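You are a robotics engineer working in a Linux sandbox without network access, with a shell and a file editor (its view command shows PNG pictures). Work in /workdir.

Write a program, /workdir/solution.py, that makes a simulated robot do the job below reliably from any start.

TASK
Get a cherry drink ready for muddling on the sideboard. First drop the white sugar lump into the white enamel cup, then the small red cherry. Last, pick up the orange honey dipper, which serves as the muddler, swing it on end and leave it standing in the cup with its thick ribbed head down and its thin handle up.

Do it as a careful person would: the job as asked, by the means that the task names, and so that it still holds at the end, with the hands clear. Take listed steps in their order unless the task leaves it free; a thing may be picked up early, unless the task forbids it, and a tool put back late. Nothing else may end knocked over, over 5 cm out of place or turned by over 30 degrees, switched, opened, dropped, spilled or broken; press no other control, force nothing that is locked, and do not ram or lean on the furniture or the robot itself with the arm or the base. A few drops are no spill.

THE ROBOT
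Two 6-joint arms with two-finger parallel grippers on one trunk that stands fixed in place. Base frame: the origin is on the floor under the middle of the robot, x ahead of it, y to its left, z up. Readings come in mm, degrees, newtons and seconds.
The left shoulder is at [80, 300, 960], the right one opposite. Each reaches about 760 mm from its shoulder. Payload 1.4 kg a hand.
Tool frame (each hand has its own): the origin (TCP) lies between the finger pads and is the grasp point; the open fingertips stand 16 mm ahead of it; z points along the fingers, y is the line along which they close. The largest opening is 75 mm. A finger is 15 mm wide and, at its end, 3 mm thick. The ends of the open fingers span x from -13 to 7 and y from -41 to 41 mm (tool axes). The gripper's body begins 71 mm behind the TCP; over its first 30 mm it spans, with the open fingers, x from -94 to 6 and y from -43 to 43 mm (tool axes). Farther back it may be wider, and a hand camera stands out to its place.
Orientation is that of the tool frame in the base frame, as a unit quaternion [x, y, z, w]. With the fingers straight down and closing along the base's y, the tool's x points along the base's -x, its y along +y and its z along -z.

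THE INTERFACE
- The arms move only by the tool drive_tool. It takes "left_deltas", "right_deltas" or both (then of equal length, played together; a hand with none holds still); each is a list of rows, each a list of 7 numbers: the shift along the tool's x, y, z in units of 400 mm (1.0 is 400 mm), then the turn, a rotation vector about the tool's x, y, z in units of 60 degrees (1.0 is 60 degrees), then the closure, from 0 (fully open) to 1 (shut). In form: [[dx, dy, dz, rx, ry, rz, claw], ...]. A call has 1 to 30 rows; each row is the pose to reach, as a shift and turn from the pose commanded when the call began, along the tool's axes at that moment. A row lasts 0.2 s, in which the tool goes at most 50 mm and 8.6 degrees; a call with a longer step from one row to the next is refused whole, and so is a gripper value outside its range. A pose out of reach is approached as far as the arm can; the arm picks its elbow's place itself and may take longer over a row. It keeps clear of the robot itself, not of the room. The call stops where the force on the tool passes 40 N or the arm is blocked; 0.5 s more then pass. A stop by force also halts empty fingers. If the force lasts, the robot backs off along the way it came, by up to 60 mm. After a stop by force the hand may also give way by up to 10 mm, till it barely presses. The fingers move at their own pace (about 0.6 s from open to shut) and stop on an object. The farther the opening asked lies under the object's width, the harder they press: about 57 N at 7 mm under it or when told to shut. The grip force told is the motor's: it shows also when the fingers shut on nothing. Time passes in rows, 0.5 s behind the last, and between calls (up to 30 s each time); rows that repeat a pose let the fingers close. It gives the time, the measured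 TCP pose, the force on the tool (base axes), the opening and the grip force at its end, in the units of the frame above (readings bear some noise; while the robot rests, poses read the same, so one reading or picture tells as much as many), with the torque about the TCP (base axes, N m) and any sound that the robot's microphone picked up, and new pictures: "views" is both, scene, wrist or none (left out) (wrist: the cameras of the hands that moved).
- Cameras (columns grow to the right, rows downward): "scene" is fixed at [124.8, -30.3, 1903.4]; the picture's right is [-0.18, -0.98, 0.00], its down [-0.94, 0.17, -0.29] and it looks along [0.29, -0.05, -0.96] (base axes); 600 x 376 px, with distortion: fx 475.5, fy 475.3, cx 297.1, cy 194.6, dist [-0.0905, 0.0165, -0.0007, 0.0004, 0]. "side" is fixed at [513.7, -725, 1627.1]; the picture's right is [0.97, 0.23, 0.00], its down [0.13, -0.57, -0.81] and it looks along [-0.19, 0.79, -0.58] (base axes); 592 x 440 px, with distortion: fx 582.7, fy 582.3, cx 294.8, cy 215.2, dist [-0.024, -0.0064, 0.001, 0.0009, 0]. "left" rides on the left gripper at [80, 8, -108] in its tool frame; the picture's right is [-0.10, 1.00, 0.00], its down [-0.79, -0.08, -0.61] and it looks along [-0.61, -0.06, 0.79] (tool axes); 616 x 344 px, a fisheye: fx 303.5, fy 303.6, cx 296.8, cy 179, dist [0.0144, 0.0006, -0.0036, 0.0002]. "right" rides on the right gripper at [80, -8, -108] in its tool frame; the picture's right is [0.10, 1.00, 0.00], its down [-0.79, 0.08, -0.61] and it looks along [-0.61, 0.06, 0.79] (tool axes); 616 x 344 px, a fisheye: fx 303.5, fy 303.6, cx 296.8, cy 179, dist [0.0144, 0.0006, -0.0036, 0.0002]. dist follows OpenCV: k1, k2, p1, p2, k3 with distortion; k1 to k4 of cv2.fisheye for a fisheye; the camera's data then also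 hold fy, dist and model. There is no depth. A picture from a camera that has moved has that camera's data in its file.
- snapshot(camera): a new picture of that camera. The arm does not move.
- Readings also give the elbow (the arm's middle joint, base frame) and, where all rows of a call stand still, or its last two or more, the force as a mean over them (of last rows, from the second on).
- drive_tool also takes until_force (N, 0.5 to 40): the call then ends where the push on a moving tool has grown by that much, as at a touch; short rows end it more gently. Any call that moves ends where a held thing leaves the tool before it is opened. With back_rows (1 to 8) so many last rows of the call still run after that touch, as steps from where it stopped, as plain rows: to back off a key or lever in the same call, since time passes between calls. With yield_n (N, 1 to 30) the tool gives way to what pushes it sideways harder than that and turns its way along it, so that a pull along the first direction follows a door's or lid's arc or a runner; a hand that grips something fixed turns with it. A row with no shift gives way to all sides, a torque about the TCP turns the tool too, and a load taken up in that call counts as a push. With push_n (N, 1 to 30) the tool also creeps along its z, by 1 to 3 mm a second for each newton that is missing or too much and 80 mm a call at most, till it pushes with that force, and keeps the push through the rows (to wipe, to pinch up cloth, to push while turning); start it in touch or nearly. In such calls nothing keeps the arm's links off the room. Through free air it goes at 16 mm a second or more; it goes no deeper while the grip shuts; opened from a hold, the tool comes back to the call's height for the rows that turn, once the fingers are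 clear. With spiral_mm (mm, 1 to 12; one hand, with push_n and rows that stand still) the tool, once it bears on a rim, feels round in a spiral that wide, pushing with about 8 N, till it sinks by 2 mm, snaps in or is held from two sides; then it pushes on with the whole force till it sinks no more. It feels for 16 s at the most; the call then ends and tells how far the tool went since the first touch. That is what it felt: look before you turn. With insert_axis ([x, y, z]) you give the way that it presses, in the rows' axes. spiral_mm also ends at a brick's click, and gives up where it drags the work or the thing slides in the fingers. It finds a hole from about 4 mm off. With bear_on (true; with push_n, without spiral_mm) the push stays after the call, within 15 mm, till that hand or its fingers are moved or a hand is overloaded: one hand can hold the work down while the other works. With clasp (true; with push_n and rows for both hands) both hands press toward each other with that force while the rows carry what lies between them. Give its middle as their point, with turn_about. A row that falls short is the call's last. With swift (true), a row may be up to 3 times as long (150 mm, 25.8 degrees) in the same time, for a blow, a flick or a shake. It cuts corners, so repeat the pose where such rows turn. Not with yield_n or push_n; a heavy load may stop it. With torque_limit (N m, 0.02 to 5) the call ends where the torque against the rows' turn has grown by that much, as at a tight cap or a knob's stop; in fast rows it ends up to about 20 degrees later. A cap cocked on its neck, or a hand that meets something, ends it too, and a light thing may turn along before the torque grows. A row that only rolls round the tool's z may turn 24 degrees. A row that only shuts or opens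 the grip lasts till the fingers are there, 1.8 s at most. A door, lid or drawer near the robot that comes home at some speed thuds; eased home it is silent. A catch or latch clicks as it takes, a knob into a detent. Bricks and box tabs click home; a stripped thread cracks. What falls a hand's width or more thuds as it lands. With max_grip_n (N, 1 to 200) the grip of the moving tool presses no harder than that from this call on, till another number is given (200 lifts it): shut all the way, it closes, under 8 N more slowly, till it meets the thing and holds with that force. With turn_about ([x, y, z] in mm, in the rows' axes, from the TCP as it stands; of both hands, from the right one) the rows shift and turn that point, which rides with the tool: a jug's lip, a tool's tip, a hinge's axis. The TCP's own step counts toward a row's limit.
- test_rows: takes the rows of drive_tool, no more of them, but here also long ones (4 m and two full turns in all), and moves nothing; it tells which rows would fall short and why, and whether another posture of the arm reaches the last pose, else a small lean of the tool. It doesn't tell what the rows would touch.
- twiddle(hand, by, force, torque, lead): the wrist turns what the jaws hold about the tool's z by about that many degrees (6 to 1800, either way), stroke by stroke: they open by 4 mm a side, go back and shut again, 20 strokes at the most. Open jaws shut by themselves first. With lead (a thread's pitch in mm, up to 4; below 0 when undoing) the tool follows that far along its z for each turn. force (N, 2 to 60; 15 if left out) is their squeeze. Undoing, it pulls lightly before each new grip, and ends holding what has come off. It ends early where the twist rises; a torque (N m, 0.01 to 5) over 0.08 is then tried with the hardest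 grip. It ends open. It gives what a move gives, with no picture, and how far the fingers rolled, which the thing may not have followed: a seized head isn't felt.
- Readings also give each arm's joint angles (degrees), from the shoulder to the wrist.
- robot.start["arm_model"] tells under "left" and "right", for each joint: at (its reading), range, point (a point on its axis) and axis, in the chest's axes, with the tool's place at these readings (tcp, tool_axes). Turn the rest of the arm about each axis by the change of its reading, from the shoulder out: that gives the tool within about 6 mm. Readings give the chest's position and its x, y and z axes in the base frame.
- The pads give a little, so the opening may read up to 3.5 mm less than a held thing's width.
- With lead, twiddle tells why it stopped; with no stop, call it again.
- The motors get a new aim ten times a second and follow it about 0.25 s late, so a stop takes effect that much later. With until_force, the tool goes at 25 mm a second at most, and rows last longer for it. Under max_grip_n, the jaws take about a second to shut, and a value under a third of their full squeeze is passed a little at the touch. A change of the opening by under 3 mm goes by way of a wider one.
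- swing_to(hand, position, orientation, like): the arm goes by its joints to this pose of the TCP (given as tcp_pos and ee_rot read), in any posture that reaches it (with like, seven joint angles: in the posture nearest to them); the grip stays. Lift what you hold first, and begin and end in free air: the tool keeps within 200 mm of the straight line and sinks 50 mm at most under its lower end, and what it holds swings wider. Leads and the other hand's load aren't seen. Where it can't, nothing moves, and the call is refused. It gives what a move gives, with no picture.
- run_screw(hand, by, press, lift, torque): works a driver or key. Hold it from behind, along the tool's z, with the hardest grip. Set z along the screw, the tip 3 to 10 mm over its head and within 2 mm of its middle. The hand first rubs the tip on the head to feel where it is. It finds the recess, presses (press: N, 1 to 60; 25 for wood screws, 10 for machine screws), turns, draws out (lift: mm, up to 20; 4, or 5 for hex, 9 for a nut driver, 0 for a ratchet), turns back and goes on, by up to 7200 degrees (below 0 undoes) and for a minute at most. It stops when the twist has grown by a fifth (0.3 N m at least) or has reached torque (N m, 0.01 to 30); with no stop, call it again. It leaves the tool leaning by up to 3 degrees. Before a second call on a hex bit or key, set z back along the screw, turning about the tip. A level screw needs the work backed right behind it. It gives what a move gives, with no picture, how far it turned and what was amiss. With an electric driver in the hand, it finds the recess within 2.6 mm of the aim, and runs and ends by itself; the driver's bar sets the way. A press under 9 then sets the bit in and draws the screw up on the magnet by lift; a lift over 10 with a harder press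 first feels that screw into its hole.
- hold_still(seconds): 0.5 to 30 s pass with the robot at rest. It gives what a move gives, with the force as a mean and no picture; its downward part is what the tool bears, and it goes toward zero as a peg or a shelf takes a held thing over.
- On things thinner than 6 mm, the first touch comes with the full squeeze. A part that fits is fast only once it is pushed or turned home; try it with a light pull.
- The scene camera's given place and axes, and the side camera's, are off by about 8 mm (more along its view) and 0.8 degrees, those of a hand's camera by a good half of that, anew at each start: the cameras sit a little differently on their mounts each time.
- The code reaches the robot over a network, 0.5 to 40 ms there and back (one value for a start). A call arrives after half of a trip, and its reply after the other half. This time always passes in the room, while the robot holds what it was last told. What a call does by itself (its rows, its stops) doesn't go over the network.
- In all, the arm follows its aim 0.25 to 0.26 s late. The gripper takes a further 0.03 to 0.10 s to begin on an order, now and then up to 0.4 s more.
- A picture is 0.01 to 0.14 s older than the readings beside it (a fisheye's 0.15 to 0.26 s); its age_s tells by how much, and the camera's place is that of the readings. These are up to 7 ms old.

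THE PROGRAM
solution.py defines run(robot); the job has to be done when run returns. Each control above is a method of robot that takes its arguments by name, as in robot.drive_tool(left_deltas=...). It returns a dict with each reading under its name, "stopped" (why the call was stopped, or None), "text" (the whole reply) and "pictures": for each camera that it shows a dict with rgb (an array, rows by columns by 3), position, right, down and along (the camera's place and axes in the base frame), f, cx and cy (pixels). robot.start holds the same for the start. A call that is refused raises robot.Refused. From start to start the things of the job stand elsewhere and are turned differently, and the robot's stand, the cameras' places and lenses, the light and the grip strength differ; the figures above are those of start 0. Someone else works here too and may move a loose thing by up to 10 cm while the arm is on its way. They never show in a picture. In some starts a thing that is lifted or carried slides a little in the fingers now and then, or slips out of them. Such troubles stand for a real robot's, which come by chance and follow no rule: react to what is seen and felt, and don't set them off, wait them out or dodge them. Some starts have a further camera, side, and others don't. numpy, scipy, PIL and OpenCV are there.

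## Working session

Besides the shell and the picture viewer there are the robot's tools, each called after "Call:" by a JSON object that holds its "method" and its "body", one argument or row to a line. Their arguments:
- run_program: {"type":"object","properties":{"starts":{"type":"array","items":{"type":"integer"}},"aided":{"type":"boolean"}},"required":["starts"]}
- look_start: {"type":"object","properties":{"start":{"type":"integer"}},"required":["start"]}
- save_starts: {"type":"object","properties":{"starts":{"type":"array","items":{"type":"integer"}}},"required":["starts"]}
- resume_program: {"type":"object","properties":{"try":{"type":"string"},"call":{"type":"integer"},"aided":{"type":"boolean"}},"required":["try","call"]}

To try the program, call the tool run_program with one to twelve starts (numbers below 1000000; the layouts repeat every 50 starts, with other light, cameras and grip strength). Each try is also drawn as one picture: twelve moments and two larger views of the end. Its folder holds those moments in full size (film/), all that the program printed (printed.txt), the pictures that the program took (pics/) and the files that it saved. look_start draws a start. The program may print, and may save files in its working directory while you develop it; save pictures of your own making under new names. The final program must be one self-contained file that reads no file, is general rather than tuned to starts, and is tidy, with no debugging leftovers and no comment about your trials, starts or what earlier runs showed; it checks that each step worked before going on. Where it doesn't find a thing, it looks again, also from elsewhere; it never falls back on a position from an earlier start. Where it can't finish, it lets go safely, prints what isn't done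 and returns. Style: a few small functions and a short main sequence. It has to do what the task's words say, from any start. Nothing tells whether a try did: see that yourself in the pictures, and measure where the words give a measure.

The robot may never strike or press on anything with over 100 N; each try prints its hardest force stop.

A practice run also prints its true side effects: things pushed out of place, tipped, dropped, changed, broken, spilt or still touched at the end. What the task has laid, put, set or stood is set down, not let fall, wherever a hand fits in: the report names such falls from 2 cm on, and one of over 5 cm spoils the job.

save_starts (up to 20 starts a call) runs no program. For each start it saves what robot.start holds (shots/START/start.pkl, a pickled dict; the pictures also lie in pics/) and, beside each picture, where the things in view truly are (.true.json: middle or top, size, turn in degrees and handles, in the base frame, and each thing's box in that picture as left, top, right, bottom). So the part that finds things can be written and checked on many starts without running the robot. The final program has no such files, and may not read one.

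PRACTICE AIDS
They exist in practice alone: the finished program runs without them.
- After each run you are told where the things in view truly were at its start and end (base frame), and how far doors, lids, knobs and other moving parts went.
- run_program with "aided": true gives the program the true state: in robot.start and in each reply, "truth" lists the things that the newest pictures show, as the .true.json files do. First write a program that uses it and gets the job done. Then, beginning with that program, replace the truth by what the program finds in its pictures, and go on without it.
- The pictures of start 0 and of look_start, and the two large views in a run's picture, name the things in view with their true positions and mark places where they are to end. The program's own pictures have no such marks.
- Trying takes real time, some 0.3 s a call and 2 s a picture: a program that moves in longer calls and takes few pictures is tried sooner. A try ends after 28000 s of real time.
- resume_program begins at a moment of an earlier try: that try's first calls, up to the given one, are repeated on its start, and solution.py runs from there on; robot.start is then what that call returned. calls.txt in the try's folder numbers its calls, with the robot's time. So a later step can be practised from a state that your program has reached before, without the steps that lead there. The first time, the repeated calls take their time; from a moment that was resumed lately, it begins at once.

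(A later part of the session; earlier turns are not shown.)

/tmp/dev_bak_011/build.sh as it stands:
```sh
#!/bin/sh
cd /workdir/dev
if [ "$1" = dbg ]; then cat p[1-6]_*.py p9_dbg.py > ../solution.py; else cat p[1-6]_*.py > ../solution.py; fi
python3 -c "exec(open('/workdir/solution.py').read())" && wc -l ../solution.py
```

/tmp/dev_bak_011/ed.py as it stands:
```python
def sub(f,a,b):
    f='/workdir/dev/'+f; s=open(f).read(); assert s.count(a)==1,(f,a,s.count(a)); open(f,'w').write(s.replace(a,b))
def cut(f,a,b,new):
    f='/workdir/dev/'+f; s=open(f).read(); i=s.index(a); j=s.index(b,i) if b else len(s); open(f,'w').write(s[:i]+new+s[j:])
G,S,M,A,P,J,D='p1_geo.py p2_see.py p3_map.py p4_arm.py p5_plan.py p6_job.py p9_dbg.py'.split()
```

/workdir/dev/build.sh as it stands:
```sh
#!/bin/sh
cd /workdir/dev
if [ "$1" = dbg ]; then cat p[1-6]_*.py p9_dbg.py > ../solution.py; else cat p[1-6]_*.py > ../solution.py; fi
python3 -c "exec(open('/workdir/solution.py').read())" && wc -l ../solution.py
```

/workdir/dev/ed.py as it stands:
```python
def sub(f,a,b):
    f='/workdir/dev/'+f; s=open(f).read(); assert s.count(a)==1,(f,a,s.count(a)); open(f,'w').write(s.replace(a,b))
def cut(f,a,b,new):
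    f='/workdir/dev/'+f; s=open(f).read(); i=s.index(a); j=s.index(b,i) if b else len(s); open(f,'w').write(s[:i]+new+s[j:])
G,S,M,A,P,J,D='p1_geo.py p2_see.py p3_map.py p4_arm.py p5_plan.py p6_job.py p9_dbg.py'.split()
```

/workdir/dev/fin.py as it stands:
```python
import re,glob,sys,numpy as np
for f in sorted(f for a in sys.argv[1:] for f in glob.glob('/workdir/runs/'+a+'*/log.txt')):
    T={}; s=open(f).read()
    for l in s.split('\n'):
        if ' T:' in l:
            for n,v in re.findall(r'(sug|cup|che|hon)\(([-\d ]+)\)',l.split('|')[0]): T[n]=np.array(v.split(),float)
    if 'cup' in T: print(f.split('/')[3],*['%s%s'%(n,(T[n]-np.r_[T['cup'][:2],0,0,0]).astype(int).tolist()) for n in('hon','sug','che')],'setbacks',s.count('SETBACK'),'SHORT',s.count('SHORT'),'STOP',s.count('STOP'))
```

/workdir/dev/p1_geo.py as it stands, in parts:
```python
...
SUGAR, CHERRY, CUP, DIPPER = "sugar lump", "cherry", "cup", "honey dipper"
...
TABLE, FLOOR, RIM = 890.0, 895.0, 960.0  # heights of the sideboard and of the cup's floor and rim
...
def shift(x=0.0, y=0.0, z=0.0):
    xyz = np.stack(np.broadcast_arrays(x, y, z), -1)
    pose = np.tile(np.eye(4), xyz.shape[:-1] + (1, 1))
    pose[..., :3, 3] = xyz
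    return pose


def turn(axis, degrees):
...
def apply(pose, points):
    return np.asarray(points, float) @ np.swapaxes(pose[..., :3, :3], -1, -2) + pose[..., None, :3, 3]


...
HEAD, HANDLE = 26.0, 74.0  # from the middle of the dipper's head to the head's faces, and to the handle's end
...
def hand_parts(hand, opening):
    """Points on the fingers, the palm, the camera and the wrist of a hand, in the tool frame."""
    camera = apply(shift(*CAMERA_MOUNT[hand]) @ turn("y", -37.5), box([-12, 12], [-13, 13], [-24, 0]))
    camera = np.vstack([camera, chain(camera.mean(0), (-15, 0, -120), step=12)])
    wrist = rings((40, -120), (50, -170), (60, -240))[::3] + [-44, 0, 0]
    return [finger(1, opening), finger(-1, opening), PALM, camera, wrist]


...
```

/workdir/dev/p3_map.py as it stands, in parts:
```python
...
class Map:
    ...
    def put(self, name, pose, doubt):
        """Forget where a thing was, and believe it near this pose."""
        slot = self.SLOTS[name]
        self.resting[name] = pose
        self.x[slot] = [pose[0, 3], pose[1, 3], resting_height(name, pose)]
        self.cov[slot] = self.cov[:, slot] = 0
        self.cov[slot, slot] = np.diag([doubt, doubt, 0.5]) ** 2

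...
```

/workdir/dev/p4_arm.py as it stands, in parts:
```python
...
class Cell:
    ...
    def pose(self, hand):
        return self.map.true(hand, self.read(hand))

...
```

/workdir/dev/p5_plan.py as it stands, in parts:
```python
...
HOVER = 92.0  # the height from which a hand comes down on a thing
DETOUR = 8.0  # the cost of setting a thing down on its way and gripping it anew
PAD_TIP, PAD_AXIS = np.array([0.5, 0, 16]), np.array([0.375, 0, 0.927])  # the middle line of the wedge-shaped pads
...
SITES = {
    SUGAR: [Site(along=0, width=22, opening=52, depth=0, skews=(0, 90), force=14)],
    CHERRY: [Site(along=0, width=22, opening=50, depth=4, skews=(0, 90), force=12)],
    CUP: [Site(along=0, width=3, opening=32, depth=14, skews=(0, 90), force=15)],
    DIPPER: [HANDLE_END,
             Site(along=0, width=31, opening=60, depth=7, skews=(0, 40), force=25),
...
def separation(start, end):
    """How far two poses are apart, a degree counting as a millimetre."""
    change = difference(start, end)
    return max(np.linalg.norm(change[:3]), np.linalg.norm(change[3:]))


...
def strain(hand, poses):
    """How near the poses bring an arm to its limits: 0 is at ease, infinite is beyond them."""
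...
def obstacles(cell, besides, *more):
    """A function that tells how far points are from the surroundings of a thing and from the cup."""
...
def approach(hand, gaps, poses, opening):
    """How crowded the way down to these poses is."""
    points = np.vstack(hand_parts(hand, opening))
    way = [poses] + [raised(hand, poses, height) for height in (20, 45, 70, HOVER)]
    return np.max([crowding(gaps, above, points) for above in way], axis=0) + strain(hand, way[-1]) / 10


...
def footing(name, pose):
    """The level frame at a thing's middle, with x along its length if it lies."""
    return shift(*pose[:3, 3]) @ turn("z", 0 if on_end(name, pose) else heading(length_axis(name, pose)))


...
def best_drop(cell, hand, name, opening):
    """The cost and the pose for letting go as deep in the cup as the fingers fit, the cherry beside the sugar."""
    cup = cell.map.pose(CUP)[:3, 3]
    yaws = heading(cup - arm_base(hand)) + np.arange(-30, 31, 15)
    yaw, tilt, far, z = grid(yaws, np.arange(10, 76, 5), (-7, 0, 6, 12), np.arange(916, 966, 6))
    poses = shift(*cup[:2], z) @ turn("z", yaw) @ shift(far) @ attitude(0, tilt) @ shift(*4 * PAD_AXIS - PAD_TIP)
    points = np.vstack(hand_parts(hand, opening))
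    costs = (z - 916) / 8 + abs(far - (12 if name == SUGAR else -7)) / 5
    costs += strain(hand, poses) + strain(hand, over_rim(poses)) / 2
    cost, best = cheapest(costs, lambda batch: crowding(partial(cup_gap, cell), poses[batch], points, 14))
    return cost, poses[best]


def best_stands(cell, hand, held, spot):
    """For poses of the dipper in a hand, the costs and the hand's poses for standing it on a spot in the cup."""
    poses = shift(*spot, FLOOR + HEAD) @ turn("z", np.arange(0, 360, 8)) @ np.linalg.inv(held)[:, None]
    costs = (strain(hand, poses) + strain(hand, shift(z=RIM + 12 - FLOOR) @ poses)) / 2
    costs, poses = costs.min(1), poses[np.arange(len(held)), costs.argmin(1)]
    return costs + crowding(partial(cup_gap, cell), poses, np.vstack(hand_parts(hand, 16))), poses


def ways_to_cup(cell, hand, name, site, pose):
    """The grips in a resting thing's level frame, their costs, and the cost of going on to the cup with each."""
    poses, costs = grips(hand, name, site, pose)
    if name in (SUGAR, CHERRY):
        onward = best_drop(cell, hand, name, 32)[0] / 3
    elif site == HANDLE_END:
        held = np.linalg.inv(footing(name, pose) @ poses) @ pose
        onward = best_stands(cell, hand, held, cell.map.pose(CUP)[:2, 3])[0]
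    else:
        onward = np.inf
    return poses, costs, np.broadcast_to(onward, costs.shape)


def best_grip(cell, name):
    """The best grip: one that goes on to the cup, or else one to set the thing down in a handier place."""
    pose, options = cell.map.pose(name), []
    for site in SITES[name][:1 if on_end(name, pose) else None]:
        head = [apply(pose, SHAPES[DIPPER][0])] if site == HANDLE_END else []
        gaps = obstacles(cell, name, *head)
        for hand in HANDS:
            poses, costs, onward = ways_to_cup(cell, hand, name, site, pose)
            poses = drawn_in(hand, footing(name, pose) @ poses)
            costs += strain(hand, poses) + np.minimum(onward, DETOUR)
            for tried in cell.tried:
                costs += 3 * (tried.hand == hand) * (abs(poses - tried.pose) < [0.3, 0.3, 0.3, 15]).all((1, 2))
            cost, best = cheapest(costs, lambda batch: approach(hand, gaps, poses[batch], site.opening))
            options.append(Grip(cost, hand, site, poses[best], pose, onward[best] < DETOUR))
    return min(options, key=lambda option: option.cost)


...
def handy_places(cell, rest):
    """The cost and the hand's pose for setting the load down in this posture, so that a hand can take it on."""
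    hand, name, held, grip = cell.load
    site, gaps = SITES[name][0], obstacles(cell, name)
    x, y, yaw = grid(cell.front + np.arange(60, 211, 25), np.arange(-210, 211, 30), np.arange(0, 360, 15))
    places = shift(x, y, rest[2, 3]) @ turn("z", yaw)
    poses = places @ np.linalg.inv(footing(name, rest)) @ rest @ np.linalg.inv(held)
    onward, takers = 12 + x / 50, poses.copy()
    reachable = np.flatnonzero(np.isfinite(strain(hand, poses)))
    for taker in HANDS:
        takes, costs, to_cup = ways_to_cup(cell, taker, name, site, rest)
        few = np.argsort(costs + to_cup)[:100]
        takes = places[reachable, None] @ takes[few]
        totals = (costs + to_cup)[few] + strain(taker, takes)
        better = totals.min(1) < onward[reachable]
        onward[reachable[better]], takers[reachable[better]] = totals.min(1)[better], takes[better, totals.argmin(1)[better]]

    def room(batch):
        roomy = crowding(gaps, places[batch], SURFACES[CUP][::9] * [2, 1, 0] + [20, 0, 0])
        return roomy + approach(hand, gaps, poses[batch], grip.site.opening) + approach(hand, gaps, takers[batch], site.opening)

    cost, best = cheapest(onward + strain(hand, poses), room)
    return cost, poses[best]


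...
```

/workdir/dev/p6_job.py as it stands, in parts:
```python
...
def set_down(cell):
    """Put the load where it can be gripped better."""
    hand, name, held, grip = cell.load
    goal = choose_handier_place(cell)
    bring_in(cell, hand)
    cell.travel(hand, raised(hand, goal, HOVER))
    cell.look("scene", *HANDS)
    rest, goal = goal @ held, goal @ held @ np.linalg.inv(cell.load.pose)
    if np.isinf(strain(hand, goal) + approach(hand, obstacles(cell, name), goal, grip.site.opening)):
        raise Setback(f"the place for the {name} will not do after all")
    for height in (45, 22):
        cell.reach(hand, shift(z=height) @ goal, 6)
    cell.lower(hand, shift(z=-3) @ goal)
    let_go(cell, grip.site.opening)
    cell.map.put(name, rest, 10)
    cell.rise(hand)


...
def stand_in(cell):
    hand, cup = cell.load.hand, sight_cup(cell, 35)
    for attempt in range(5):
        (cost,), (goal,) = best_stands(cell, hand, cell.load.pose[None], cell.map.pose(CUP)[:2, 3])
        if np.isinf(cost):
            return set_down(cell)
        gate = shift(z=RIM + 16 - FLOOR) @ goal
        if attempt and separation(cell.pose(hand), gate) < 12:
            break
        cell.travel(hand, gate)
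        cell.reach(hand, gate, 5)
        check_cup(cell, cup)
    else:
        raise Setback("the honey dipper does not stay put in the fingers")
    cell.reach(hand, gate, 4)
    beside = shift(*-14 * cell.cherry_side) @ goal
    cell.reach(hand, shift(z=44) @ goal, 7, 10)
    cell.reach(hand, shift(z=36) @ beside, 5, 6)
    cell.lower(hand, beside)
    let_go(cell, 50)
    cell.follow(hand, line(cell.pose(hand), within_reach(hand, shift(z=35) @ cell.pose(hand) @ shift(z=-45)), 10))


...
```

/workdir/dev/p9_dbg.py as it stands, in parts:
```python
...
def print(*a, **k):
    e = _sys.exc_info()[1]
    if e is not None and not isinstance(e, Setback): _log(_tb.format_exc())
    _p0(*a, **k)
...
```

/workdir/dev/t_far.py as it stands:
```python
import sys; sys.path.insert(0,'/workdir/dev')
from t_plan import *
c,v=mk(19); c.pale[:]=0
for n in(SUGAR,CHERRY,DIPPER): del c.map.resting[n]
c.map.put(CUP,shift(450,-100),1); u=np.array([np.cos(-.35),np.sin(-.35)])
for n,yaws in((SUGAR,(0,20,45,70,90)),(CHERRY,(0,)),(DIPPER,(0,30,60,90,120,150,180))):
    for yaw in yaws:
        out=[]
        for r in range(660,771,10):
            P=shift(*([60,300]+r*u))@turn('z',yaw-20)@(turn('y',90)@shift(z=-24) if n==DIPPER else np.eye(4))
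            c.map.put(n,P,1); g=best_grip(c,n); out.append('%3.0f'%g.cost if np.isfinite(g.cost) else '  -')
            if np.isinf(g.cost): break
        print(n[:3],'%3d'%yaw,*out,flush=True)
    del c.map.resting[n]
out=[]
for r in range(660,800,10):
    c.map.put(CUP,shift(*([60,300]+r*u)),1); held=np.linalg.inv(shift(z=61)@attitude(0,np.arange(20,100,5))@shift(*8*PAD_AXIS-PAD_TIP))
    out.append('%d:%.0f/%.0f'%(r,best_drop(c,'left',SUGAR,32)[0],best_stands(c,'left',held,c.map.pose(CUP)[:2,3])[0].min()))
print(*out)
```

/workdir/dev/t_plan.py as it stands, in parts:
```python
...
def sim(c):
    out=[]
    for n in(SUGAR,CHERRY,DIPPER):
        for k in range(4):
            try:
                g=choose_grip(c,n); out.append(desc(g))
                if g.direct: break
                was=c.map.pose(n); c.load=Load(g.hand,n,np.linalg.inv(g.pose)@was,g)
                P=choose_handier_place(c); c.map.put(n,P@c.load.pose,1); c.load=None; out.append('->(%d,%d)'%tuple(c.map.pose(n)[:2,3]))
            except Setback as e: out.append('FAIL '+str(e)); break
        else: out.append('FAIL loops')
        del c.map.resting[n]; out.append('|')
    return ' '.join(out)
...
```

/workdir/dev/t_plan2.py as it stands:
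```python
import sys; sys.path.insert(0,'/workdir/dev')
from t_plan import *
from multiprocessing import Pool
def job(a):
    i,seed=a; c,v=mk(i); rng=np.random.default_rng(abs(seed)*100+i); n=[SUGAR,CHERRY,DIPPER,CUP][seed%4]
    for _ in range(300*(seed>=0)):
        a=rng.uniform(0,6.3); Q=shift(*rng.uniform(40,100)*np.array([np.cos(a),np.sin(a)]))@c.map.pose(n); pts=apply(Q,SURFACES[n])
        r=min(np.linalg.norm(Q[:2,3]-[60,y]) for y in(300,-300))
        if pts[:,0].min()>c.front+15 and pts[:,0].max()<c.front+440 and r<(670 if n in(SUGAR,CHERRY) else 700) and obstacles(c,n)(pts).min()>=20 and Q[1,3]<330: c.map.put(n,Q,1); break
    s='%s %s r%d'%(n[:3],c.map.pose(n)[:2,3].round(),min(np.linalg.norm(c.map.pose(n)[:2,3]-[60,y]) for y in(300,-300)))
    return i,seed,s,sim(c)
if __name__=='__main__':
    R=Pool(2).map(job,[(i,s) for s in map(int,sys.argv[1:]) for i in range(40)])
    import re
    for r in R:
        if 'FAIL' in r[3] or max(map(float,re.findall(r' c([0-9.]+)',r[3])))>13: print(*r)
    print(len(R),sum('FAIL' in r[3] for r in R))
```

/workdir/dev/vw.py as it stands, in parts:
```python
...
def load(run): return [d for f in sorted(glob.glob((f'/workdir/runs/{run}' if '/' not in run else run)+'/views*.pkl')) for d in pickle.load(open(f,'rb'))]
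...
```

```bash
cd /workdir; python3 dev/fin.py 025; grep -n -A200 'PLAN honey' runs/025_start38/log.txt | grep -E 'HELD|PLAN|SETBACK|SHORT' | sed -e 's/| [SLR]cup.*//' | cut -c1-230 | head -70
```

```text
025_start32 hon[15, -5, 953, 67, 900] sug[-6, 11, 900, 0, 894] che[-2, -21, 905, 103, 890] setbacks 0 SHORT 2 STOP 0
025_start33 hon[12, -11, 955, 84, 903] sug[-12, -2, 900, 0, 894] che[-6, 17, 905, 142, 887] setbacks 0 SHORT 1 STOP 0
025_start34 hon[8, -15, 961, 96, 907] sug[13, 12, 903, 90, 894] che[-10, 4, 904, 30, 888] setbacks 1 SHORT 1 STOP 0
025_start35 hon[2, -10, 956, 90, 906] sug[5, -10, 900, 0, 894] che[6, 18, 903, 112, 884] setbacks 0 SHORT 0 STOP 0
025_start36 hon[-15, 12, 964, 86, 911] sug[16, -2, 907, 90, 894] che[-8, -7, 904, 14, 890] setbacks 0 SHORT 4 STOP 0
025_start37 hon[7, -6, 956, 90, 906] sug[11, -7, 900, 0, 894] che[-10, 15, 902, 132, 884] setbacks 2 SHORT 0 STOP 1
025_start38 hon[15, -5, 956, 90, 906] sug[0, -5, 900, 0, 894] che[-17, 4, 904, 19, 889] setbacks 13 SHORT 8 STOP 0
025_start39 hon[-12, 10, 958, 90, 906] sug[-10, 1, 900, 0, 894] che[13, -10, 905, 103, 889] setbacks 0 SHORT 4 STOP 0
94:PLAN honey dipper right direct 61 9.4 cost 4.8 tilt 36 bank -20 (20 20 91 30 -12 -46)
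104:PLAN honey dipper right direct 61 9.4 cost 4.9 tilt 36 bank -10 (18 27 78 43 -19 -44)
121-#166 view46 left look<check_cup<sight_cup T: | HELD was ang 144.3 grip(-3 0 8) foot(66 -30 1047) | HELD fit ang 140.3 grip(-11 0 1) foot(67 -28 1051) side(-1.0 0.1) 
125-#173 view49 right look<set_down<stand_in T: | HELD was ang 140.3 grip(-11 0 1) foot(-35 -101 984) | HELD fit ang 155.3 grip(-8 0 9) foot(-45 -90 985) side(-1.0 0.1) 
126-SETBACK the place for the honey dipper will not do after all
130-#181 view52 left look<check_cup<sight_cup T: | HELD was ang 155.3 grip(-8 0 9) foot(66 -28 1044) | HELD fit ang 140.3 grip(-11 0 2) foot(65 -29 1029) side(-1.0 0.1) 
135-#189 view55 right look<set_down<stand_in T: | HELD was ang 140.3 grip(-11 0 2) foot(49 -121 986) | HELD fit ang 147.3 grip(-6 0 9) foot(48 -120 986) 
136-SETBACK the place for the honey dipper will not do after all
140-#197 view58 left look<check_cup<sight_cup T: | HELD was ang 147.3 grip(-6 0 9) foot(68 -27 1034) | HELD fit ang 139.3 grip(-12 0 2) foot(68 -27 1031) side(-1.0 0.1) 
145-#205 view61 right look<set_down<stand_in T: | HELD was ang 139.3 grip(-12 0 2) foot(-35 -104 979) | HELD fit ang 150.3 grip(-8 0 9) foot(-40 -97 980) side(-1.0 0.0) 
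146-SETBACK the place for the honey dipper will not do after all
150-#213 view64 left look<check_cup<sight_cup T: | HELD was ang 150.3 grip(-8 0 9) foot(66 -27 1044) | HELD fit ang 140.3 grip(-13 0 3) foot(66 -27 1036) side(-1.0 0.1) 
154-#220 view67 right look<set_down<stand_in T: | HELD was ang 140.3 grip(-13 0 3) foot(51 -121 995) | HELD fit ang 147.3 grip(-6 0 9) foot(50 -121 997) 
155-SETBACK the place for the honey dipper will not do after all
159-#228 view70 left look<check_cup<sight_cup T: | HELD was ang 147.3 grip(-6 0 9) foot(66 -26 1035) | HELD fit ang 139.3 grip(-11 0 2) foot(66 -26 1032) side(-1.0 0.1) 
164-#236 view73 right look<set_down<stand_in T: | HELD was ang 139.3 grip(-11 0 2) foot(50 -121 987) | HELD fit ang 147.3 grip(-8 0 12) foot(49 -119 983) 
165-SETBACK row 4 steps farther than a row can; nothing moved
169-#244 view76 left look<check_cup<sight_cup T: | HELD was ang 147.3 grip(-8 0 12) foot(71 -24 1036) | HELD fit ang 139.3 grip(-13 0 4) foot(70 -24 1033) side(-1.0 0.1) 
173-#251 view79 right look<set_down<stand_in T: | HELD was ang 139.3 grip(-13 0 4) foot(-33 -102 990) | HELD fit ang 150.3 grip(-8 0 11) foot(-38 -96 991) side(-1.0 0.0) 
174-SETBACK the place for the honey dipper will not do after all
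178-#259 view82 left look<check_cup<sight_cup T: | HELD was ang 150.3 grip(-8 0 11) foot(67 -26 1044) | HELD fit ang 139.3 grip(-11 0 2) foot(65 -28 1037) side(-1.0 0.1) 
182-#266 view85 right look<set_down<stand_in T: | HELD was ang 139.3 grip(-11 0 2) foot(-34 -104 985) | HELD fit ang 156.3 grip(-9 0 10) foot(-45 -90 986) side(-1.0 0.1) 
183-SETBACK the place for the honey dipper will not do after all
187-#274 view88 left look<check_cup<sight_cup T: | HELD was ang 156.3 grip(-9 0 10) foot(66 -26 1047) | HELD fit ang 139.3 grip(-12 0 3) foot(66 -27 1029) side(-1.0 0.1) 
192-#282 view91 right look<set_down<stand_in T: | HELD was ang 139.3 grip(-12 0 3) foot(-32 -101 982) | HELD fit ang 150.3 grip(-8 0 10) foot(-38 -95 983) side(-1.0 0.0) 
193-SETBACK the place for the honey dipper will not do after all
197-#290 view94 left look<check_cup<sight_cup T: | HELD was ang 150.3 grip(-8 0 10) foot(67 -26 1045) | HELD fit ang 140.3 grip(-13 0 3) foot(67 -26 1039) side(-1.0 0.1) 
201-#297 view97 right look<set_down<stand_in T: | HELD was ang 140.3 grip(-13 0 3) foot(-34 -100 990) | HELD fit ang 150.3 grip(-8 0 10) foot(-38 -96 991) side(-1.0 0.1) 
202-SETBACK the place for the honey dipper will not do after all
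206-#305 view100 left look<check_cup<sight_cup T: | HELD was ang 150.3 grip(-8 0 10) foot(68 -28 1043) | HELD fit ang 139.3 grip(-12 0 3) foot(68 -29 1034) side(-1.0 0.1) 
210-#312 view103 right look<set_down<stand_in T: | HELD was ang 139.3 grip(-12 0 3) foot(50 -123 995) | HELD fit ang 147.3 grip(-7 0 10) foot(48 -120 995) side(-1.0 -0.1) 
211-SETBACK the place for the honey dipper will not do after all
215-#320 view106 left look<check_cup<sight_cup T: | HELD was ang 147.3 grip(-7 0 10) foot(67 -26 1034) | HELD fit ang 139.3 grip(-12 0 3) foot(67 -26 1031) side(-1.0 0.1) 
220-#328 view109 right look<set_down<stand_in T: | HELD was ang 139.3 grip(-12 0 3) foot(49 -123 985) | HELD fit ang 148.3 grip(-8 0 12) foot(46 -120 984) 
221-SETBACK the place for the honey dipper will not do after all
225-#336 view112 left look<check_cup<sight_cup T: | HELD was ang 148.3 grip(-8 0 12) foot(70 -25 1038) | HELD fit ang 140.3 grip(-13 0 4) foot(70 -25 1035) side(-1.0 0.1) 
229-#343 view115 right look<set_down<stand_in T: | HELD was ang 140.3 grip(-13 0 4) foot(-32 -100 990) | HELD fit ang 147.3 grip(-8 0 11) foot(-34 -98 990) side(-1.0 0.1) 
230-SETBACK the place for the honey dipper will not do after all
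234-#351 view118 left look<check_cup<sight_cup T: | HELD was ang 147.3 grip(-8 0 11) foot(67 -26 1043) | HELD fit ang 140.3 grip(-12 0 3) foot(66 -27 1041) side(-1.0 0.1) 
238-#358 view121 right look<set_down<stand_in T: | HELD was ang 140.3 grip(-12 0 3) foot(50 -122 992) | HELD fit ang 141.3 grip(-13 0 4) foot(49 -121 990) 
240-   SHORT ["right joints allow a turn about the tool's z of: [0.0, -10.0]"] (37 65 13 102 52 -96) (36 65 0 108 51 -97) [35.3, 65.1, 0.0, 26.4, 88.6, 143.1, -98.0]
242-   SHORT ["right joints allow a turn about the tool's z of: [0.0, -10.0]"] (37 65 12 101 54 -96) (36 66 0 108 51 -97) [35.6, 64.8, 0.0, 26.5, 86.9, 145.5, -98.3]
244-   SHORT ["right joints allow a turn about the tool's z of: [0.0, -10.0]"] (37 65 13 100 55 -97) (36 66 0 108 52 -97) [35.5, 64.9, 0.0, 27.4, 86.3, 146.5, -98.4]
246-   SHORT ["right joints allow a turn about the tool's z of: [0.0, -20.0]"] (37 65 12 100 56 -97) (38 62 13 99 60 -96) [35.6, 66.1, 0.0, 25.4, 87.4, 147.4, -98.2]
247-SETBACK the right hand is held up
249-   SHORT ["right joints allow a turn about the tool's z of: [10.0, -10.0]"] (36 49 27 93 54 -97) (37 48 24 94 56 -96) [35.2, 49.7, 0.0, 41.2, 80.2, 144.9, -98.3]
254-#372 view124 left look<check_cup<sight_cup T: | HELD was ang 141.3 grip(-13 0 4) foot(71 -26 1044) | HELD fit ang 142.3 grip(-13 0 1) foot(69 -27 1048) side(-1.0 0.1) 
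257-   SHORT ["right joints allow a turn about the tool's z of: [0.0, 0.0]"] (22 59 9 101 -50 114) (22 56 10 98 -50 113) [21.2, 58.5, 0.0, 23.7, 86.6, 41.1, 111.8]
260-#380 view126 left look<check_cup<stand_in T: | HELD was ang 142.3 grip(-13 0 1) foot(1 1 975) | HELD fit ang 147.3 grip(-19 0 3) foot(2 -8 969) 
268-   SHORT ["right joints allow a turn about the tool's z of: [0.0, -40.0]"] (21 50 38 72 -59 114) (21 51 40 71 -55 113) [19.5, 50.4, 0.0, 52.2, 58.2, 32.1, 111.8]
270-   SHORT ["right joints allow a turn about the tool's z of: [0.0, -30.0]"] (21 50 38 71 -60 114) (21 49 37 72 -62 114) [19.5, 50.4, 0.0, 52.1, 58.0, 31.7, 112.2]
```

```bash
cd /workdir; grep -B8 -A45 'STOP' runs/025_start37/log.txt | cut -c1-200
```

```text
#149 t144 reach<take_hold<pick_up r n1 at (479 -197 959) err (-0.2 0.0 1.1 0.2 -0.3 0.4) lead (-1 3 -3) el63 low 51.9 F (2 1 2) w 27.8 0.1  
#151 view41 right look<take_hold<pick_up T: | Rhon e3.9 s0.84
#152 t146 reach<take_hold<pick_up r n2 at (481 -191 932) err (-0.1 1.8 3.8 0.4 -0.5 0.1) lead (-1 1 -7) el68 low 25.4 F (4 1 2) w 27.8 0.1  
#154 view42 right look<take_hold<pick_up T: | Rhon e1.8 s0.70
#155 t148 reach<take_hold<pick_up r n1 at (481 -191 916) err (-0.8 -0.5 -0.5 0.1 0.1 -0.1) lead (-1 1 -6) el70 low 9.0 F (1 -1 1) w 27.8 0.0  
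#157 view43 right look<take_hold<pick_up T:
#158 t150 reach<take_hold<pick_up r n1 at (484 -189 909) err (0.9 0.4 0.2 0.0 -0.1 0.0) lead (-2 1 -6) el71 low 1.8 F (1 -1 2) w 27.8 0.0  
#159 t151 set_opening<take_hold<pick_up r n1 at (483 -189 907) err (-1.2 -0.4 -2.3 -0.2 0.4 -0.0) lead (-0 1 -4) el71 low -0.5 F (-4 0 0) w 9.3 33.2 {'max_grip_n': 40} 
#160 t153 rise<pick_up r n8 at (484 -189 1042) err (1.4 0.4 -13.2 -0.1 0.3 -0.1) lead (-0 0 0) el41 low 89.0 F (3 0 3) w 0.0 38.5  STOP in row 8 (right hand): the held thing left the tool; the command
SETBACK stopped in row 8 (right hand): the held thing left the tool; the commanded pose is now the measured one
#162 t156 set_opening<recover r n1 at (484 -189 1042) err (-0.0 -0.2 0.0 0.0 0.0 0.0) lead (-0 0 0) el41 low 134.2 F (2 1 0) w 15.0 0.1  
#163 t157 rise<recover r n1 at (484 -189 1060) err (-0.2 -0.3 2.5 0.1 -0.6 0.0) lead (0 0 -2) el37 low 152.4 F (-8 -1 -5) w 15.0 0.0  
#165 t160 travel<park<search r n8 at (290 -234 1074) err (1.0 -0.3 0.7 -0.6 0.7 0.3) lead (-0 0 -1) el103 low 168.7 F (0 1 2) w 75.3 0.0  
#166 view44 scene look<search<is_in_cup T:hon(509 -153 906 0 890)
#168 view45 left look<search<is_in_cup T:
#170 view46 right look<search<is_in_cup T: side(-0.6 0.8) | Scup e0.6 s1.00 | Shon e-1.0 s0.98 NEW(516 -137) | Lcup e0.8 s0.96 | Lhon e2.0 s0.74 | Rhon e6.6 s0.91 | Rcup e1.1 s0.84
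PLAN honey dipper right relay 0 31 cost 8.1 tilt 24 bank -5 (18 34 62 62 -12 -39)
PLAN honey dipper right relay 0 31 cost 8.1 tilt 24 bank -5 (18 34 62 62 -12 -39)
#172 t167 travel<take_hold<pick_up r n8 at (495 -155 1060) err (0.9 0.0 3.6 0.8 -0.3 -1.0) lead (-1 1 -3) el29 low 149.5 F (-9 -3 -7) w 60.2 0.1  
#173 view47 scene look<take_hold<pick_up T:
#175 view48 right look<take_hold<pick_up T: side(-0.6 0.8) | Scup e0.8 s0.92 | Rcup e1.8 s0.93
#176 t170 reach<take_hold<pick_up r n6 at (501 -151 960) err (-1.1 -1.3 -0.2 0.0 0.0 -0.0) lead (-2 1 -4) el56 low 50.0 F (1 -1 2) w 60.2 0.1  
#178 view49 right look<take_hold<pick_up T: | Rhon e1.0 s0.77 | Rcup e1.0 s0.94
#179 t172 reach<take_hold<pick_up r n2 at (508 -146 935) err (1.0 0.3 3.1 0.0 -0.4 0.3) lead (-3 -0 -7) el59 low 25.1 F (1 -1 3) w 60.2 0.0  
#181 view50 right look<take_hold<pick_up T: | Rhon e1.1 s0.79
#182 t174 reach<take_hold<pick_up r n1 at (508 -145 920) err (-1.0 -0.9 0.2 -0.3 0.0 0.2) lead (-2 1 -7) el62 low 10.2 F (-2 -1 1) w 60.2 0.1  
#184 view51 right look<take_hold<pick_up T: | Rhon e1.5 s0.77
#185 t176 reach<take_hold<pick_up r n1 at (510 -144 912) err (-0.4 -0.5 0.3 -0.3 -0.2 0.2) lead (-2 1 -7) el63 low 2.2 F (1 -1 2) w 60.2 0.1  
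#186 t178 set_opening<take_hold<pick_up r n1 at (510 -144 910) err (0.1 0.7 -2.0 0.2 0.0 -0.4) lead (-2 0 -5) el63 low 1.7 F (0 -1 1) w 27.7 24.2 {'max_grip_n': 25} 
#187 t180 rise<pick_up r n6 at (509 -145 1008) err (-1.1 -1.3 -3.0 0.0 0.0 0.0) lead (1 2 -2) el38 low 96.0 F (-5 -2 -3) w 27.5 23.1  
#189 t183 travel<set_down r n10 at (407 -56 999) err (2.2 1.3 -6.5 -0.6 1.2 -0.4) lead (-2 0 5) el51 low 87.4 F (1 -0 0) w 27.4 22.9  
#190 view52 scene look<set_down T:hon(418 -67 992 4 974)
#192 view53 left look<set_down T:
#194 view54 right look<set_down T: side(-1.0 0.0) | Scup e1.0 s0.73 | Lcup e0.9 s0.94 | Rcup e1.8 s0.98
#195 t187 reach<set_down r n3 at (408 -34 963) err (0.8 1.5 6.3 0.5 -0.4 0.6) lead (-2 -1 -1) el59 low 51.3 F (2 0 2) w 27.4 22.9  
#196 t187 reach<set_down r n1 at (407 -35 956) err (-0.4 -0.0 -1.9 -0.0 0.1 -0.1) lead (-2 -1 1) el61 low 44.5 F (6 3 2) w 27.4 23.4  
#197 t188 reach<set_down r n2 at (407 -36 935) err (-0.1 0.0 0.7 0.1 -0.2 0.1) lead (-2 -1 0) el66 low 22.9 F (2 2 2) w 27.4 23.6  
#198 t190 lower<set_down r n5 at (407 -37 914) err (-0.5 -1.1 5.3 0.1 -0.3 0.1) lead (-1 -0 -5) el70 low 2.5 F (3 3 3) w 27.4 23.3  
#199 t190 relax<lower<set_down r n1 at (406 -36 915) err (-1.1 0.3 -3.3 -0.0 0.1 -0.2) lead (-0 -0 -2) el70 low 2.8 F (-1 -1 1) w 27.4 22.9  
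#200 t191 set_opening<let_go<set_down r n1 at (407 -36 914) err (0.7 0.5 -0.3 0.1 -0.2 -0.1) lead (-1 -1 -2) el71 low 4.1 F (1 2 0) w 60.2 0.1  
#201 t193 rise<set_down r n5 at (405 -37 1009) err (-2.4 -1.1 -0.1 0.3 -0.4 0.2) lead (2 0 -2) el49 low 98.7 F (-3 -3 -2) w 60.2 0.1  
#203 t197 travel<park<search r n14 at (289 -233 1075) err (0.4 0.8 2.1 -0.4 0.6 0.4) lead (1 -1 -1) el103 low 169.9 F (2 0 3) w 74.9 0.2  
#204 view55 scene look<search T:hon(418 -45 906 0 890)
#206 view56 left look<search T:
#208 view57 right look<search T: | Shon e3.5 s1.00 side(-0.5 0.8) | Scup e0.6 s1.00 | Lhon e2.9 s0.89 | Lcup e0.7 s0.96 | Rhon e8.1 s0.80 | Rcup e2.5 s0.81
PLAN honey dipper right direct 61 9.4 cost 0.6 tilt -16 bank 5 (19 29 75 71 -16 92)
PLAN honey dipper right direct 61 9.4 cost 0.6 tilt -16 bank 5 (19 29 75 71 -16 92)
#210 t207 travel<take_hold<pick_up r n22 at (420 -101 1006) err (1.1 -2.3 1.5 0.7 -0.4 -0.5) lead (0 1 -2) el59 low 97.4 F (-8 -3 -3) w 27.9 0.1  
#211 view58 scene look<take_hold<pick_up T:
#213 view59 right look<take_hold<pick_up T: side(-0.6 0.8) | Scup e0.7 s1.00 | Rhon e6.1 s0.86 | Rcup e2.3 s1.00
#214 t210 reach<take_hold<pick_up r n3 at (420 -89 963) err (1.4 0.9 4.8 0.2 -0.1 -0.0) lead (-1 0 -7) el68 low 55.0 F (-0 -0 2) w 27.9 0.0  
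#216 view60 right look<take_hold<pick_up T: | Rhon e0.3 s0.71 | Rcup e0.9 s0.99
#217 t212 reach<take_hold<pick_up r n2 at (421 -85 930) err (0.3 -0.0 -0.4 0.0 -0.2 0.2) lead (-1 0 -5) el73 low 21.8 F (4 0 1) w 27.9 0.1  
#219 view61 right look<take_hold<pick_up T: | Rhon e0.8 s0.82 | Rcup e0.3 s0.97
```

```bash
cd /workdir; cat > /tmp/cnt.py <<'EOF'
import sys; sys.path.insert(0,'/workdir/dev')
from t_plan2 import *
if __name__=='__main__':
    t=time.time(); R=Pool(2).map(job,[(i,s) for s in map(int,sys.argv[1:]) for i in range(40)])
    import re,collections
    print(collections.Counter(r[3].count('->') if 'FAIL' not in r[3] else 'F' for r in R),'%.0fs'%(time.time()-t))
    for r in R:
        if 'FAIL' in r[3] or r[3].count('->')>1: print(*r)
EOF
python3 /tmp/cnt.py -1 2 3 | cut -c1-200
python3 - <<'EOF'
import sys; sys.path.insert(0,'/workdir/dev')
from ed import *
sub(P,"""        onward = best_stands(cell, hand, held, cell.map.pose(CUP)[:2, 3])[0]
""","""        onward = np.maximum(*[best_stands(cell, hand, turn("y", slip) @ held)[0] for slip in (-7, 7)])
""")
sub(P,'''def best_stands(cell, hand, held, spot):
    """For poses of the dipper in a hand, the costs and the hand's poses for standing it on a spot in the cup."""
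    poses = shift(*spot, FLOOR + HEAD) @ turn("z", np.arange(0, 360, 8)) @ np.linalg.inv(held)[:, None]
''','''def best_stands(cell, hand, held):
    """For poses of the dipper in a hand, the costs and the hand's poses for standing it in the cup."""
    stand = shift(*cell.map.pose(CUP)[:2, 3], FLOOR + HEAD)
    poses = stand @ turn("z", np.arange(0, 360, 8)) @ np.linalg.inv(held)[:, None]
''')
sub(J,"cell.load.pose[None], cell.map.pose(CUP)[:2, 3])","cell.load.pose[None])")
sub(P,"""    poses = places @ np.linalg.inv(footing(name, rest)) @ rest @ np.linalg.inv(held)
    onward, takers = 12 + x / 50, poses.copy()
""","""    poses = places @ np.linalg.inv(footing(name, rest)) @ rest @ np.linalg.inv(held)
    fall = max(TABLE - apply(poses[0], np.vstack(hand_parts(hand, grip.site.opening)))[:, 2].min(), 0)
    poses = shift(z=fall) @ poses  # a load that has slid in the fingers may not come all the way down
    onward, takers = 12 + x / 50, poses.copy()
""")
sub(P,"""    return cost, poses[best]


def choose_handier_place""","""    return cost + (fall / 8) ** 2, poses[best]


def choose_handier_place""")
sub(J,"""    rest, goal = goal @ held, goal @ held @ np.linalg.inv(cell.load.pose)
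    if np.isinf(strain(hand, goal) + approach(hand, obstacles(cell, name), goal, grip.site.opening)):
""","""    if separation(held, cell.load.pose) > 25 or np.isinf(approach(hand, obstacles(cell, name), goal, grip.site.opening)):
""")
sub(J,"    cell.map.put(name, rest, 10)\n","    cell.map.put(name, goal @ held, 10)\n")
EOF
sed -i 's/,held,c.map.pose(CUP)\[:2,3\])/,held)/' dev/t_far.py; python3 /tmp/cnt.py -1 2 3 | cut -c1-200
```

```text
Counter({1: 60, 0: 56, 'F': 2, 2: 2}) 84s
9 -1 cup [ 581. -116.] r552 l c2.4 t20 b0 e82 | r c2.6 t48 b0 e37 | FAIL no hand can get at the honey dipper |
9 3 cup [ 637. -196.] r586 l*0 c8.3 t20 b0 e82 ->(460,29) r c1.8 t28 b0 e53 | r c2.6 t48 b0 e37 | r*0 c11.1 t52 b10 e26 ->(460,-90) r c0.8 t-12 b10 e54 |
21 3 cup [554.   7.] r574 FAIL no hand can get at the sugar lump | l c2.4 t36 b0 e37 | r*0 c8.2 t16 b5 e66 ->(460,-89) r c0.8 t-12 b10 e54 |
32 3 cup [ 698. -148.] r656 l*0 c8.9 t48 b0 e38 ->(509,-89) r c2.1 t24 b0 e56 | r c3.2 t52 b0 e33 | r*0 c8.0 t24 b0 e58 ->(460,-150) r c1.0 t-8 b-15 e55 |
Counter({1: 66, 0: 48, 'F': 4, 2: 2}) 116s
9 -1 cup [ 581. -116.] r552 l c2.4 t20 b0 e82 | r c2.6 t48 b0 e37 | FAIL no hand can get at the honey dipper |
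9 3 cup [ 637. -196.] r586 l*0 c8.3 t20 b0 e82 ->(460,29) r c1.8 t28 b0 e53 | r c2.6 t48 b0 e37 | r*0 c11.1 t52 b10 e26 ->(460,-60) r c1.1 t-16 b15 e59 |
17 3 cup [696.  29.] r691 l c2.3 t20 b0 e80 | l c2.8 t20 b0 e69 | r*0 c8.1 t20 b0 e90 ->(410,-120) r*0 c8.0 t20 b0 e85 ->(409,-120) r*0 c8.0 t20 b0 e85 ->(409,-119) r*0 c8.0 t20 b0 e85 ->(409,-120) FA
21 3 cup [554.   7.] r574 FAIL no hand can get at the sugar lump | l c2.4 t36 b0 e37 | r*0 c8.2 t16 b5 e66 ->(459,-60) r c1.3 t-16 b20 e45 |
30 3 cup [703.  67.] r684 l c2.2 t24 b0 e58 | l c3.1 t44 b0 e43 | r*0 c8.1 t20 b0 e84 ->(410,-90) r*0 c8.0 t20 b0 e79 ->(410,-90) r*0 c8.0 t20 b0 e79 ->(410,-90) r*0 c8.0 t20 b0 e79 ->(410,-90) FAIL l
32 3 cup [ 698. -148.] r656 l*0 c8.9 t48 b0 e38 ->(509,-89) r c2.1 t24 b0 e56 | r c3.2 t52 b0 e33 | r*0 c8.0 t24 b0 e58 ->(460,-150) r c1.3 t-16 b-20 e52 |
```

```bash
cd /workdir; grep -n "slip in (-7" dev/p5_plan.py; grep -n "fall" dev/p5_plan.py; grep -n "separation(held" dev/p6_job.py
```

```text
210:        onward = np.maximum(*[best_stands(cell, hand, turn("y", slip) @ held)[0] for slip in (-7, 7)])
259:    fall = max(TABLE - apply(poses[0], np.vstack(hand_parts(hand, grip.site.opening)))[:, 2].min(), 0)
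260:    poses = shift(z=fall) @ poses  # a load that has slid in the fingers may not come all the way down
276:    return cost + (fall / 8) ** 2, poses[best]
165:    if separation(held, cell.load.pose) > 25 or np.isinf(approach(hand, obstacles(cell, name), goal, grip.site.opening)):
```

```bash
cd /workdir; python3 - <<'EOF'
import sys; sys.path.insert(0,'/workdir/dev')
from ed import *
sub(P,"""        onward = np.maximum(*[best_stands(cell, hand, turn("y", slip) @ held)[0] for slip in (-7, 7)])
""","""        stands = [best_stands(cell, hand, turn("y", slip) @ held)[0] for slip in (0, -7, 7)]
        onward = np.minimum(np.max(stands, axis=0), stands[0] + 6)
""")
sub(P,"""    pose, options = cell.map.pose(name), []
    for site""","""    pose, options = cell.map.pose(name), []
    detour = DETOUR * (1 + sum(not tried.direct for tried in cell.tried if tried.site in SITES[name]))
    for site""")
sub(P,"np.minimum(onward, DETOUR)","np.minimum(onward, detour)")
sub(P,"onward[best] < DETOUR","onward[best] < detour")
sub(P,"# the cost of setting a thing down on its way and gripping it anew","# the cost of setting a thing down on its way and gripping it anew, the first time")
EOF
sed -i 's/g=choose_grip(c,n); out.append(desc(g))/g=choose_grip(c,n); out.append(desc(g)); c.tried.append(g)/' dev/t_plan.py; python3 /tmp/cnt.py -1 2 3 | cut -c1-200
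```

```text
Counter({1: 67, 0: 49, 'F': 2, 2: 2}) 110s
9 -1 cup [ 581. -116.] r552 l c2.4 t20 b0 e82 | r c2.6 t48 b0 e37 | FAIL no hand can get at the honey dipper |
9 3 cup [ 637. -196.] r586 l*0 c8.3 t20 b0 e82 ->(460,29) r c1.8 t28 b0 e53 | r c2.6 t48 b0 e37 | r*0 c11.1 t52 b10 e26 ->(460,-60) r c1.1 t-16 b15 e59 |
21 3 cup [554.   7.] r574 FAIL no hand can get at the sugar lump | l c2.4 t36 b0 e37 | r*0 c8.2 t16 b5 e66 ->(459,-60) r c1.3 t-16 b20 e45 |
32 3 cup [ 698. -148.] r656 l*0 c8.9 t48 b0 e38 ->(509,-89) r c2.1 t24 b0 e56 | r c3.2 t52 b0 e33 | r*0 c8.0 t24 b0 e58 ->(460,-150) r c1.3 t-16 b-20 e52 |
```

```bash
cd /workdir; sh dev/build.sh dbg; grep -B8 -A12 'slipped out' runs/025_start37/log.txt | cut -c1-200; grep -B6 -A6 'SETBACK' runs/025_start34/log.txt | cut -c1-220
```

```text
1460 ../solution.py
#216 view60 right look<take_hold<pick_up T: | Rhon e0.3 s0.71 | Rcup e0.9 s0.99
#217 t212 reach<take_hold<pick_up r n2 at (421 -85 930) err (0.3 -0.0 -0.4 0.0 -0.2 0.2) lead (-1 0 -5) el73 low 21.8 F (4 0 1) w 27.9 0.1  
#219 view61 right look<take_hold<pick_up T: | Rhon e0.8 s0.82 | Rcup e0.3 s0.97
#220 t214 reach<take_hold<pick_up r n1 at (419 -84 919) err (-0.9 -0.5 0.5 0.0 -0.3 0.2) lead (-1 1 -5) el76 low 10.7 F (0 -1 2) w 27.9 0.0  
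#222 view62 right look<take_hold<pick_up T: | Rhon e0.8 s0.81 | Rcup e0.4 s0.97
#223 t215 reach<take_hold<pick_up r n1 at (421 -83 911) err (-0.0 -0.3 0.2 -0.2 0.3 -0.1) lead (-1 1 -6) el76 low 2.6 F (-2 -1 3) w 27.9 0.1  
#224 t217 set_opening<take_hold<pick_up r n1 at (421 -83 910) err (0.1 -0.4 -0.4 -0.1 0.1 0.0) lead (-1 1 -5) el76 low 2.9 F (-2 -1 2) w 9.3 33.8 {'max_grip_n': 40} 
#225 t220 rise<pick_up r n8 at (422 -81 1047) err (1.7 1.6 -8.9 -0.4 0.8 0.1) lead (-0 0 4) el52 low 91.3 F (-2 -0 -2) w 0.0 38.8  
SETBACK the honey dipper has slipped out
#227 t223 set_opening<recover r n1 at (422 -81 1048) err (-0.2 0.3 0.1 -0.0 -0.0 -0.0) lead (-0 0 3) el52 low 139.2 F (2 -0 -0) w 14.8 0.0  
#229 t228 travel<park<search r n22 at (287 -233 1076) err (-1.9 1.0 3.3 0.2 0.2 -0.5) lead (1 -1 -1) el103 low 171.0 F (1 1 2) w 74.9 0.0  
#230 view63 scene look<search T:hon(494 -126 906 0 890)
#232 view64 left look<search T:
#234 view65 right look<search T: side(-0.5 0.8) | Scup e0.8 s1.00 | Shon e-1.0 s1.00 NEW(468 -119) | Lcup e0.3 s0.94 | Lhon e2.1 s0.76 | Rhon e4.8 s0.81 | Rcup e3.6 s0.87
PLAN honey dipper right direct 61 9.4 cost 1.6 tilt -8 bank 15 (9 51 36 88 -16 46)
PLAN honey dipper right direct 61 9.4 cost 1.6 tilt -8 bank 15 (9 51 36 88 -16 46)
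#236 t237 travel<take_hold<pick_up r n16 at (495 -181 1016) err (0.8 -2.8 2.9 0.7 -0.7 0.5) lead (0 1 -3) el37 low 105.1 F (-8 -1 -4) w 28.6 0.0  
#237 view66 scene look<take_hold<pick_up T:
#239 view67 right look<take_hold<pick_up T: | Shon e1.7 s1.00 side(-0.5 0.8) | Scup e1.0 s1.00 | Rhon e6.0 s0.87 | Rcup e2.1 s0.94
#240 t239 reach<take_hold<pick_up r n3 at (504 -168 960) err (0.5 -0.5 0.3 0.2 -0.3 -0.1) lead (-1 1 -4) el33 low 49.5 F (-9 -2 -3) w 28.6 0.0  
#242 view68 right look<take_hold<pick_up T: | Rhon e3.4 s0.83 | Rcup e0.4 s0.96
#56 t57 set_opening<take_hold<pick_up l n1 at (582 176 907) err (0.5 1.2 -2.2 0.3 0.2 0.1) lead (-0 0 -7) el52 low 0.5 F (-5 2 -1) w 26.5 14.5 {'max_grip_n': 14} 
#57 t58 rise<pick_up l n6 at (581 175 1005) err (0.4 -0.8 -2.4 -0.1 0.0 -0.2) lead (1 1 -5) el26 low 96.6 F (3 -1 2) w 26.5 14.5  
#59 t62 travel<sight_cup<drop_in l n11 at (570 86 1004) err (1.0 1.5 -1.1 0.2 0.4 0.5) lead (-0 -1 -3) el24 low 95.0 F (-0 0 1) w 26.2 14.4  
#60 view15 scene look<check_cup<sight_cup T:sug(576 85 992 1 986)
#62 view16 left look<check_cup<sight_cup T:
#64 view17 right look<check_cup<sight_cup T: | Scup e18.0 s0.93 NEW(615 7) | Sche e1.2 s1.00 | Shon e0.6 s0.98 | Lche e5.0 s0.50 | Lcup e3.6 s0.98 | Rcup e0.6 s0.89 | Rche e5.2 s1.00
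SETBACK the cup is not where it was
#67 t69 travel<park<search l n7 at (461 246 1002) err (2.0 -2.6 -3.1 0.0 0.1 -0.3) lead (-2 1 2) el66 low 90.8 F (-4 -0 -3) w 26.2 14.5  
#68 view18 scene look<search T:sug(465 242 992 10 984)
#70 view19 left look<search T:
#72 view20 right look<search T: side(-0.6 0.8) | Scup e1.3 s0.96 | Sche e1.8 s0.90 | Shon e0.7 s0.98 | Lhon e6.0 s0.72 | Rcup e0.7 s0.89 | Rche e4.4 s0.85
#74 t75 travel<sight_cup<drop_in l n10 at (516 -10 1014) err (-3.2 3.1 9.4 -0.4 -0.4 -0.6) lead (3 -1 -5) el29 low 105.5 F (-11 8 -6) w 26.2 14.0  
#75 view21 scene look<check_cup<sight_cup T:sug(519 -15 1001 2 995)
```

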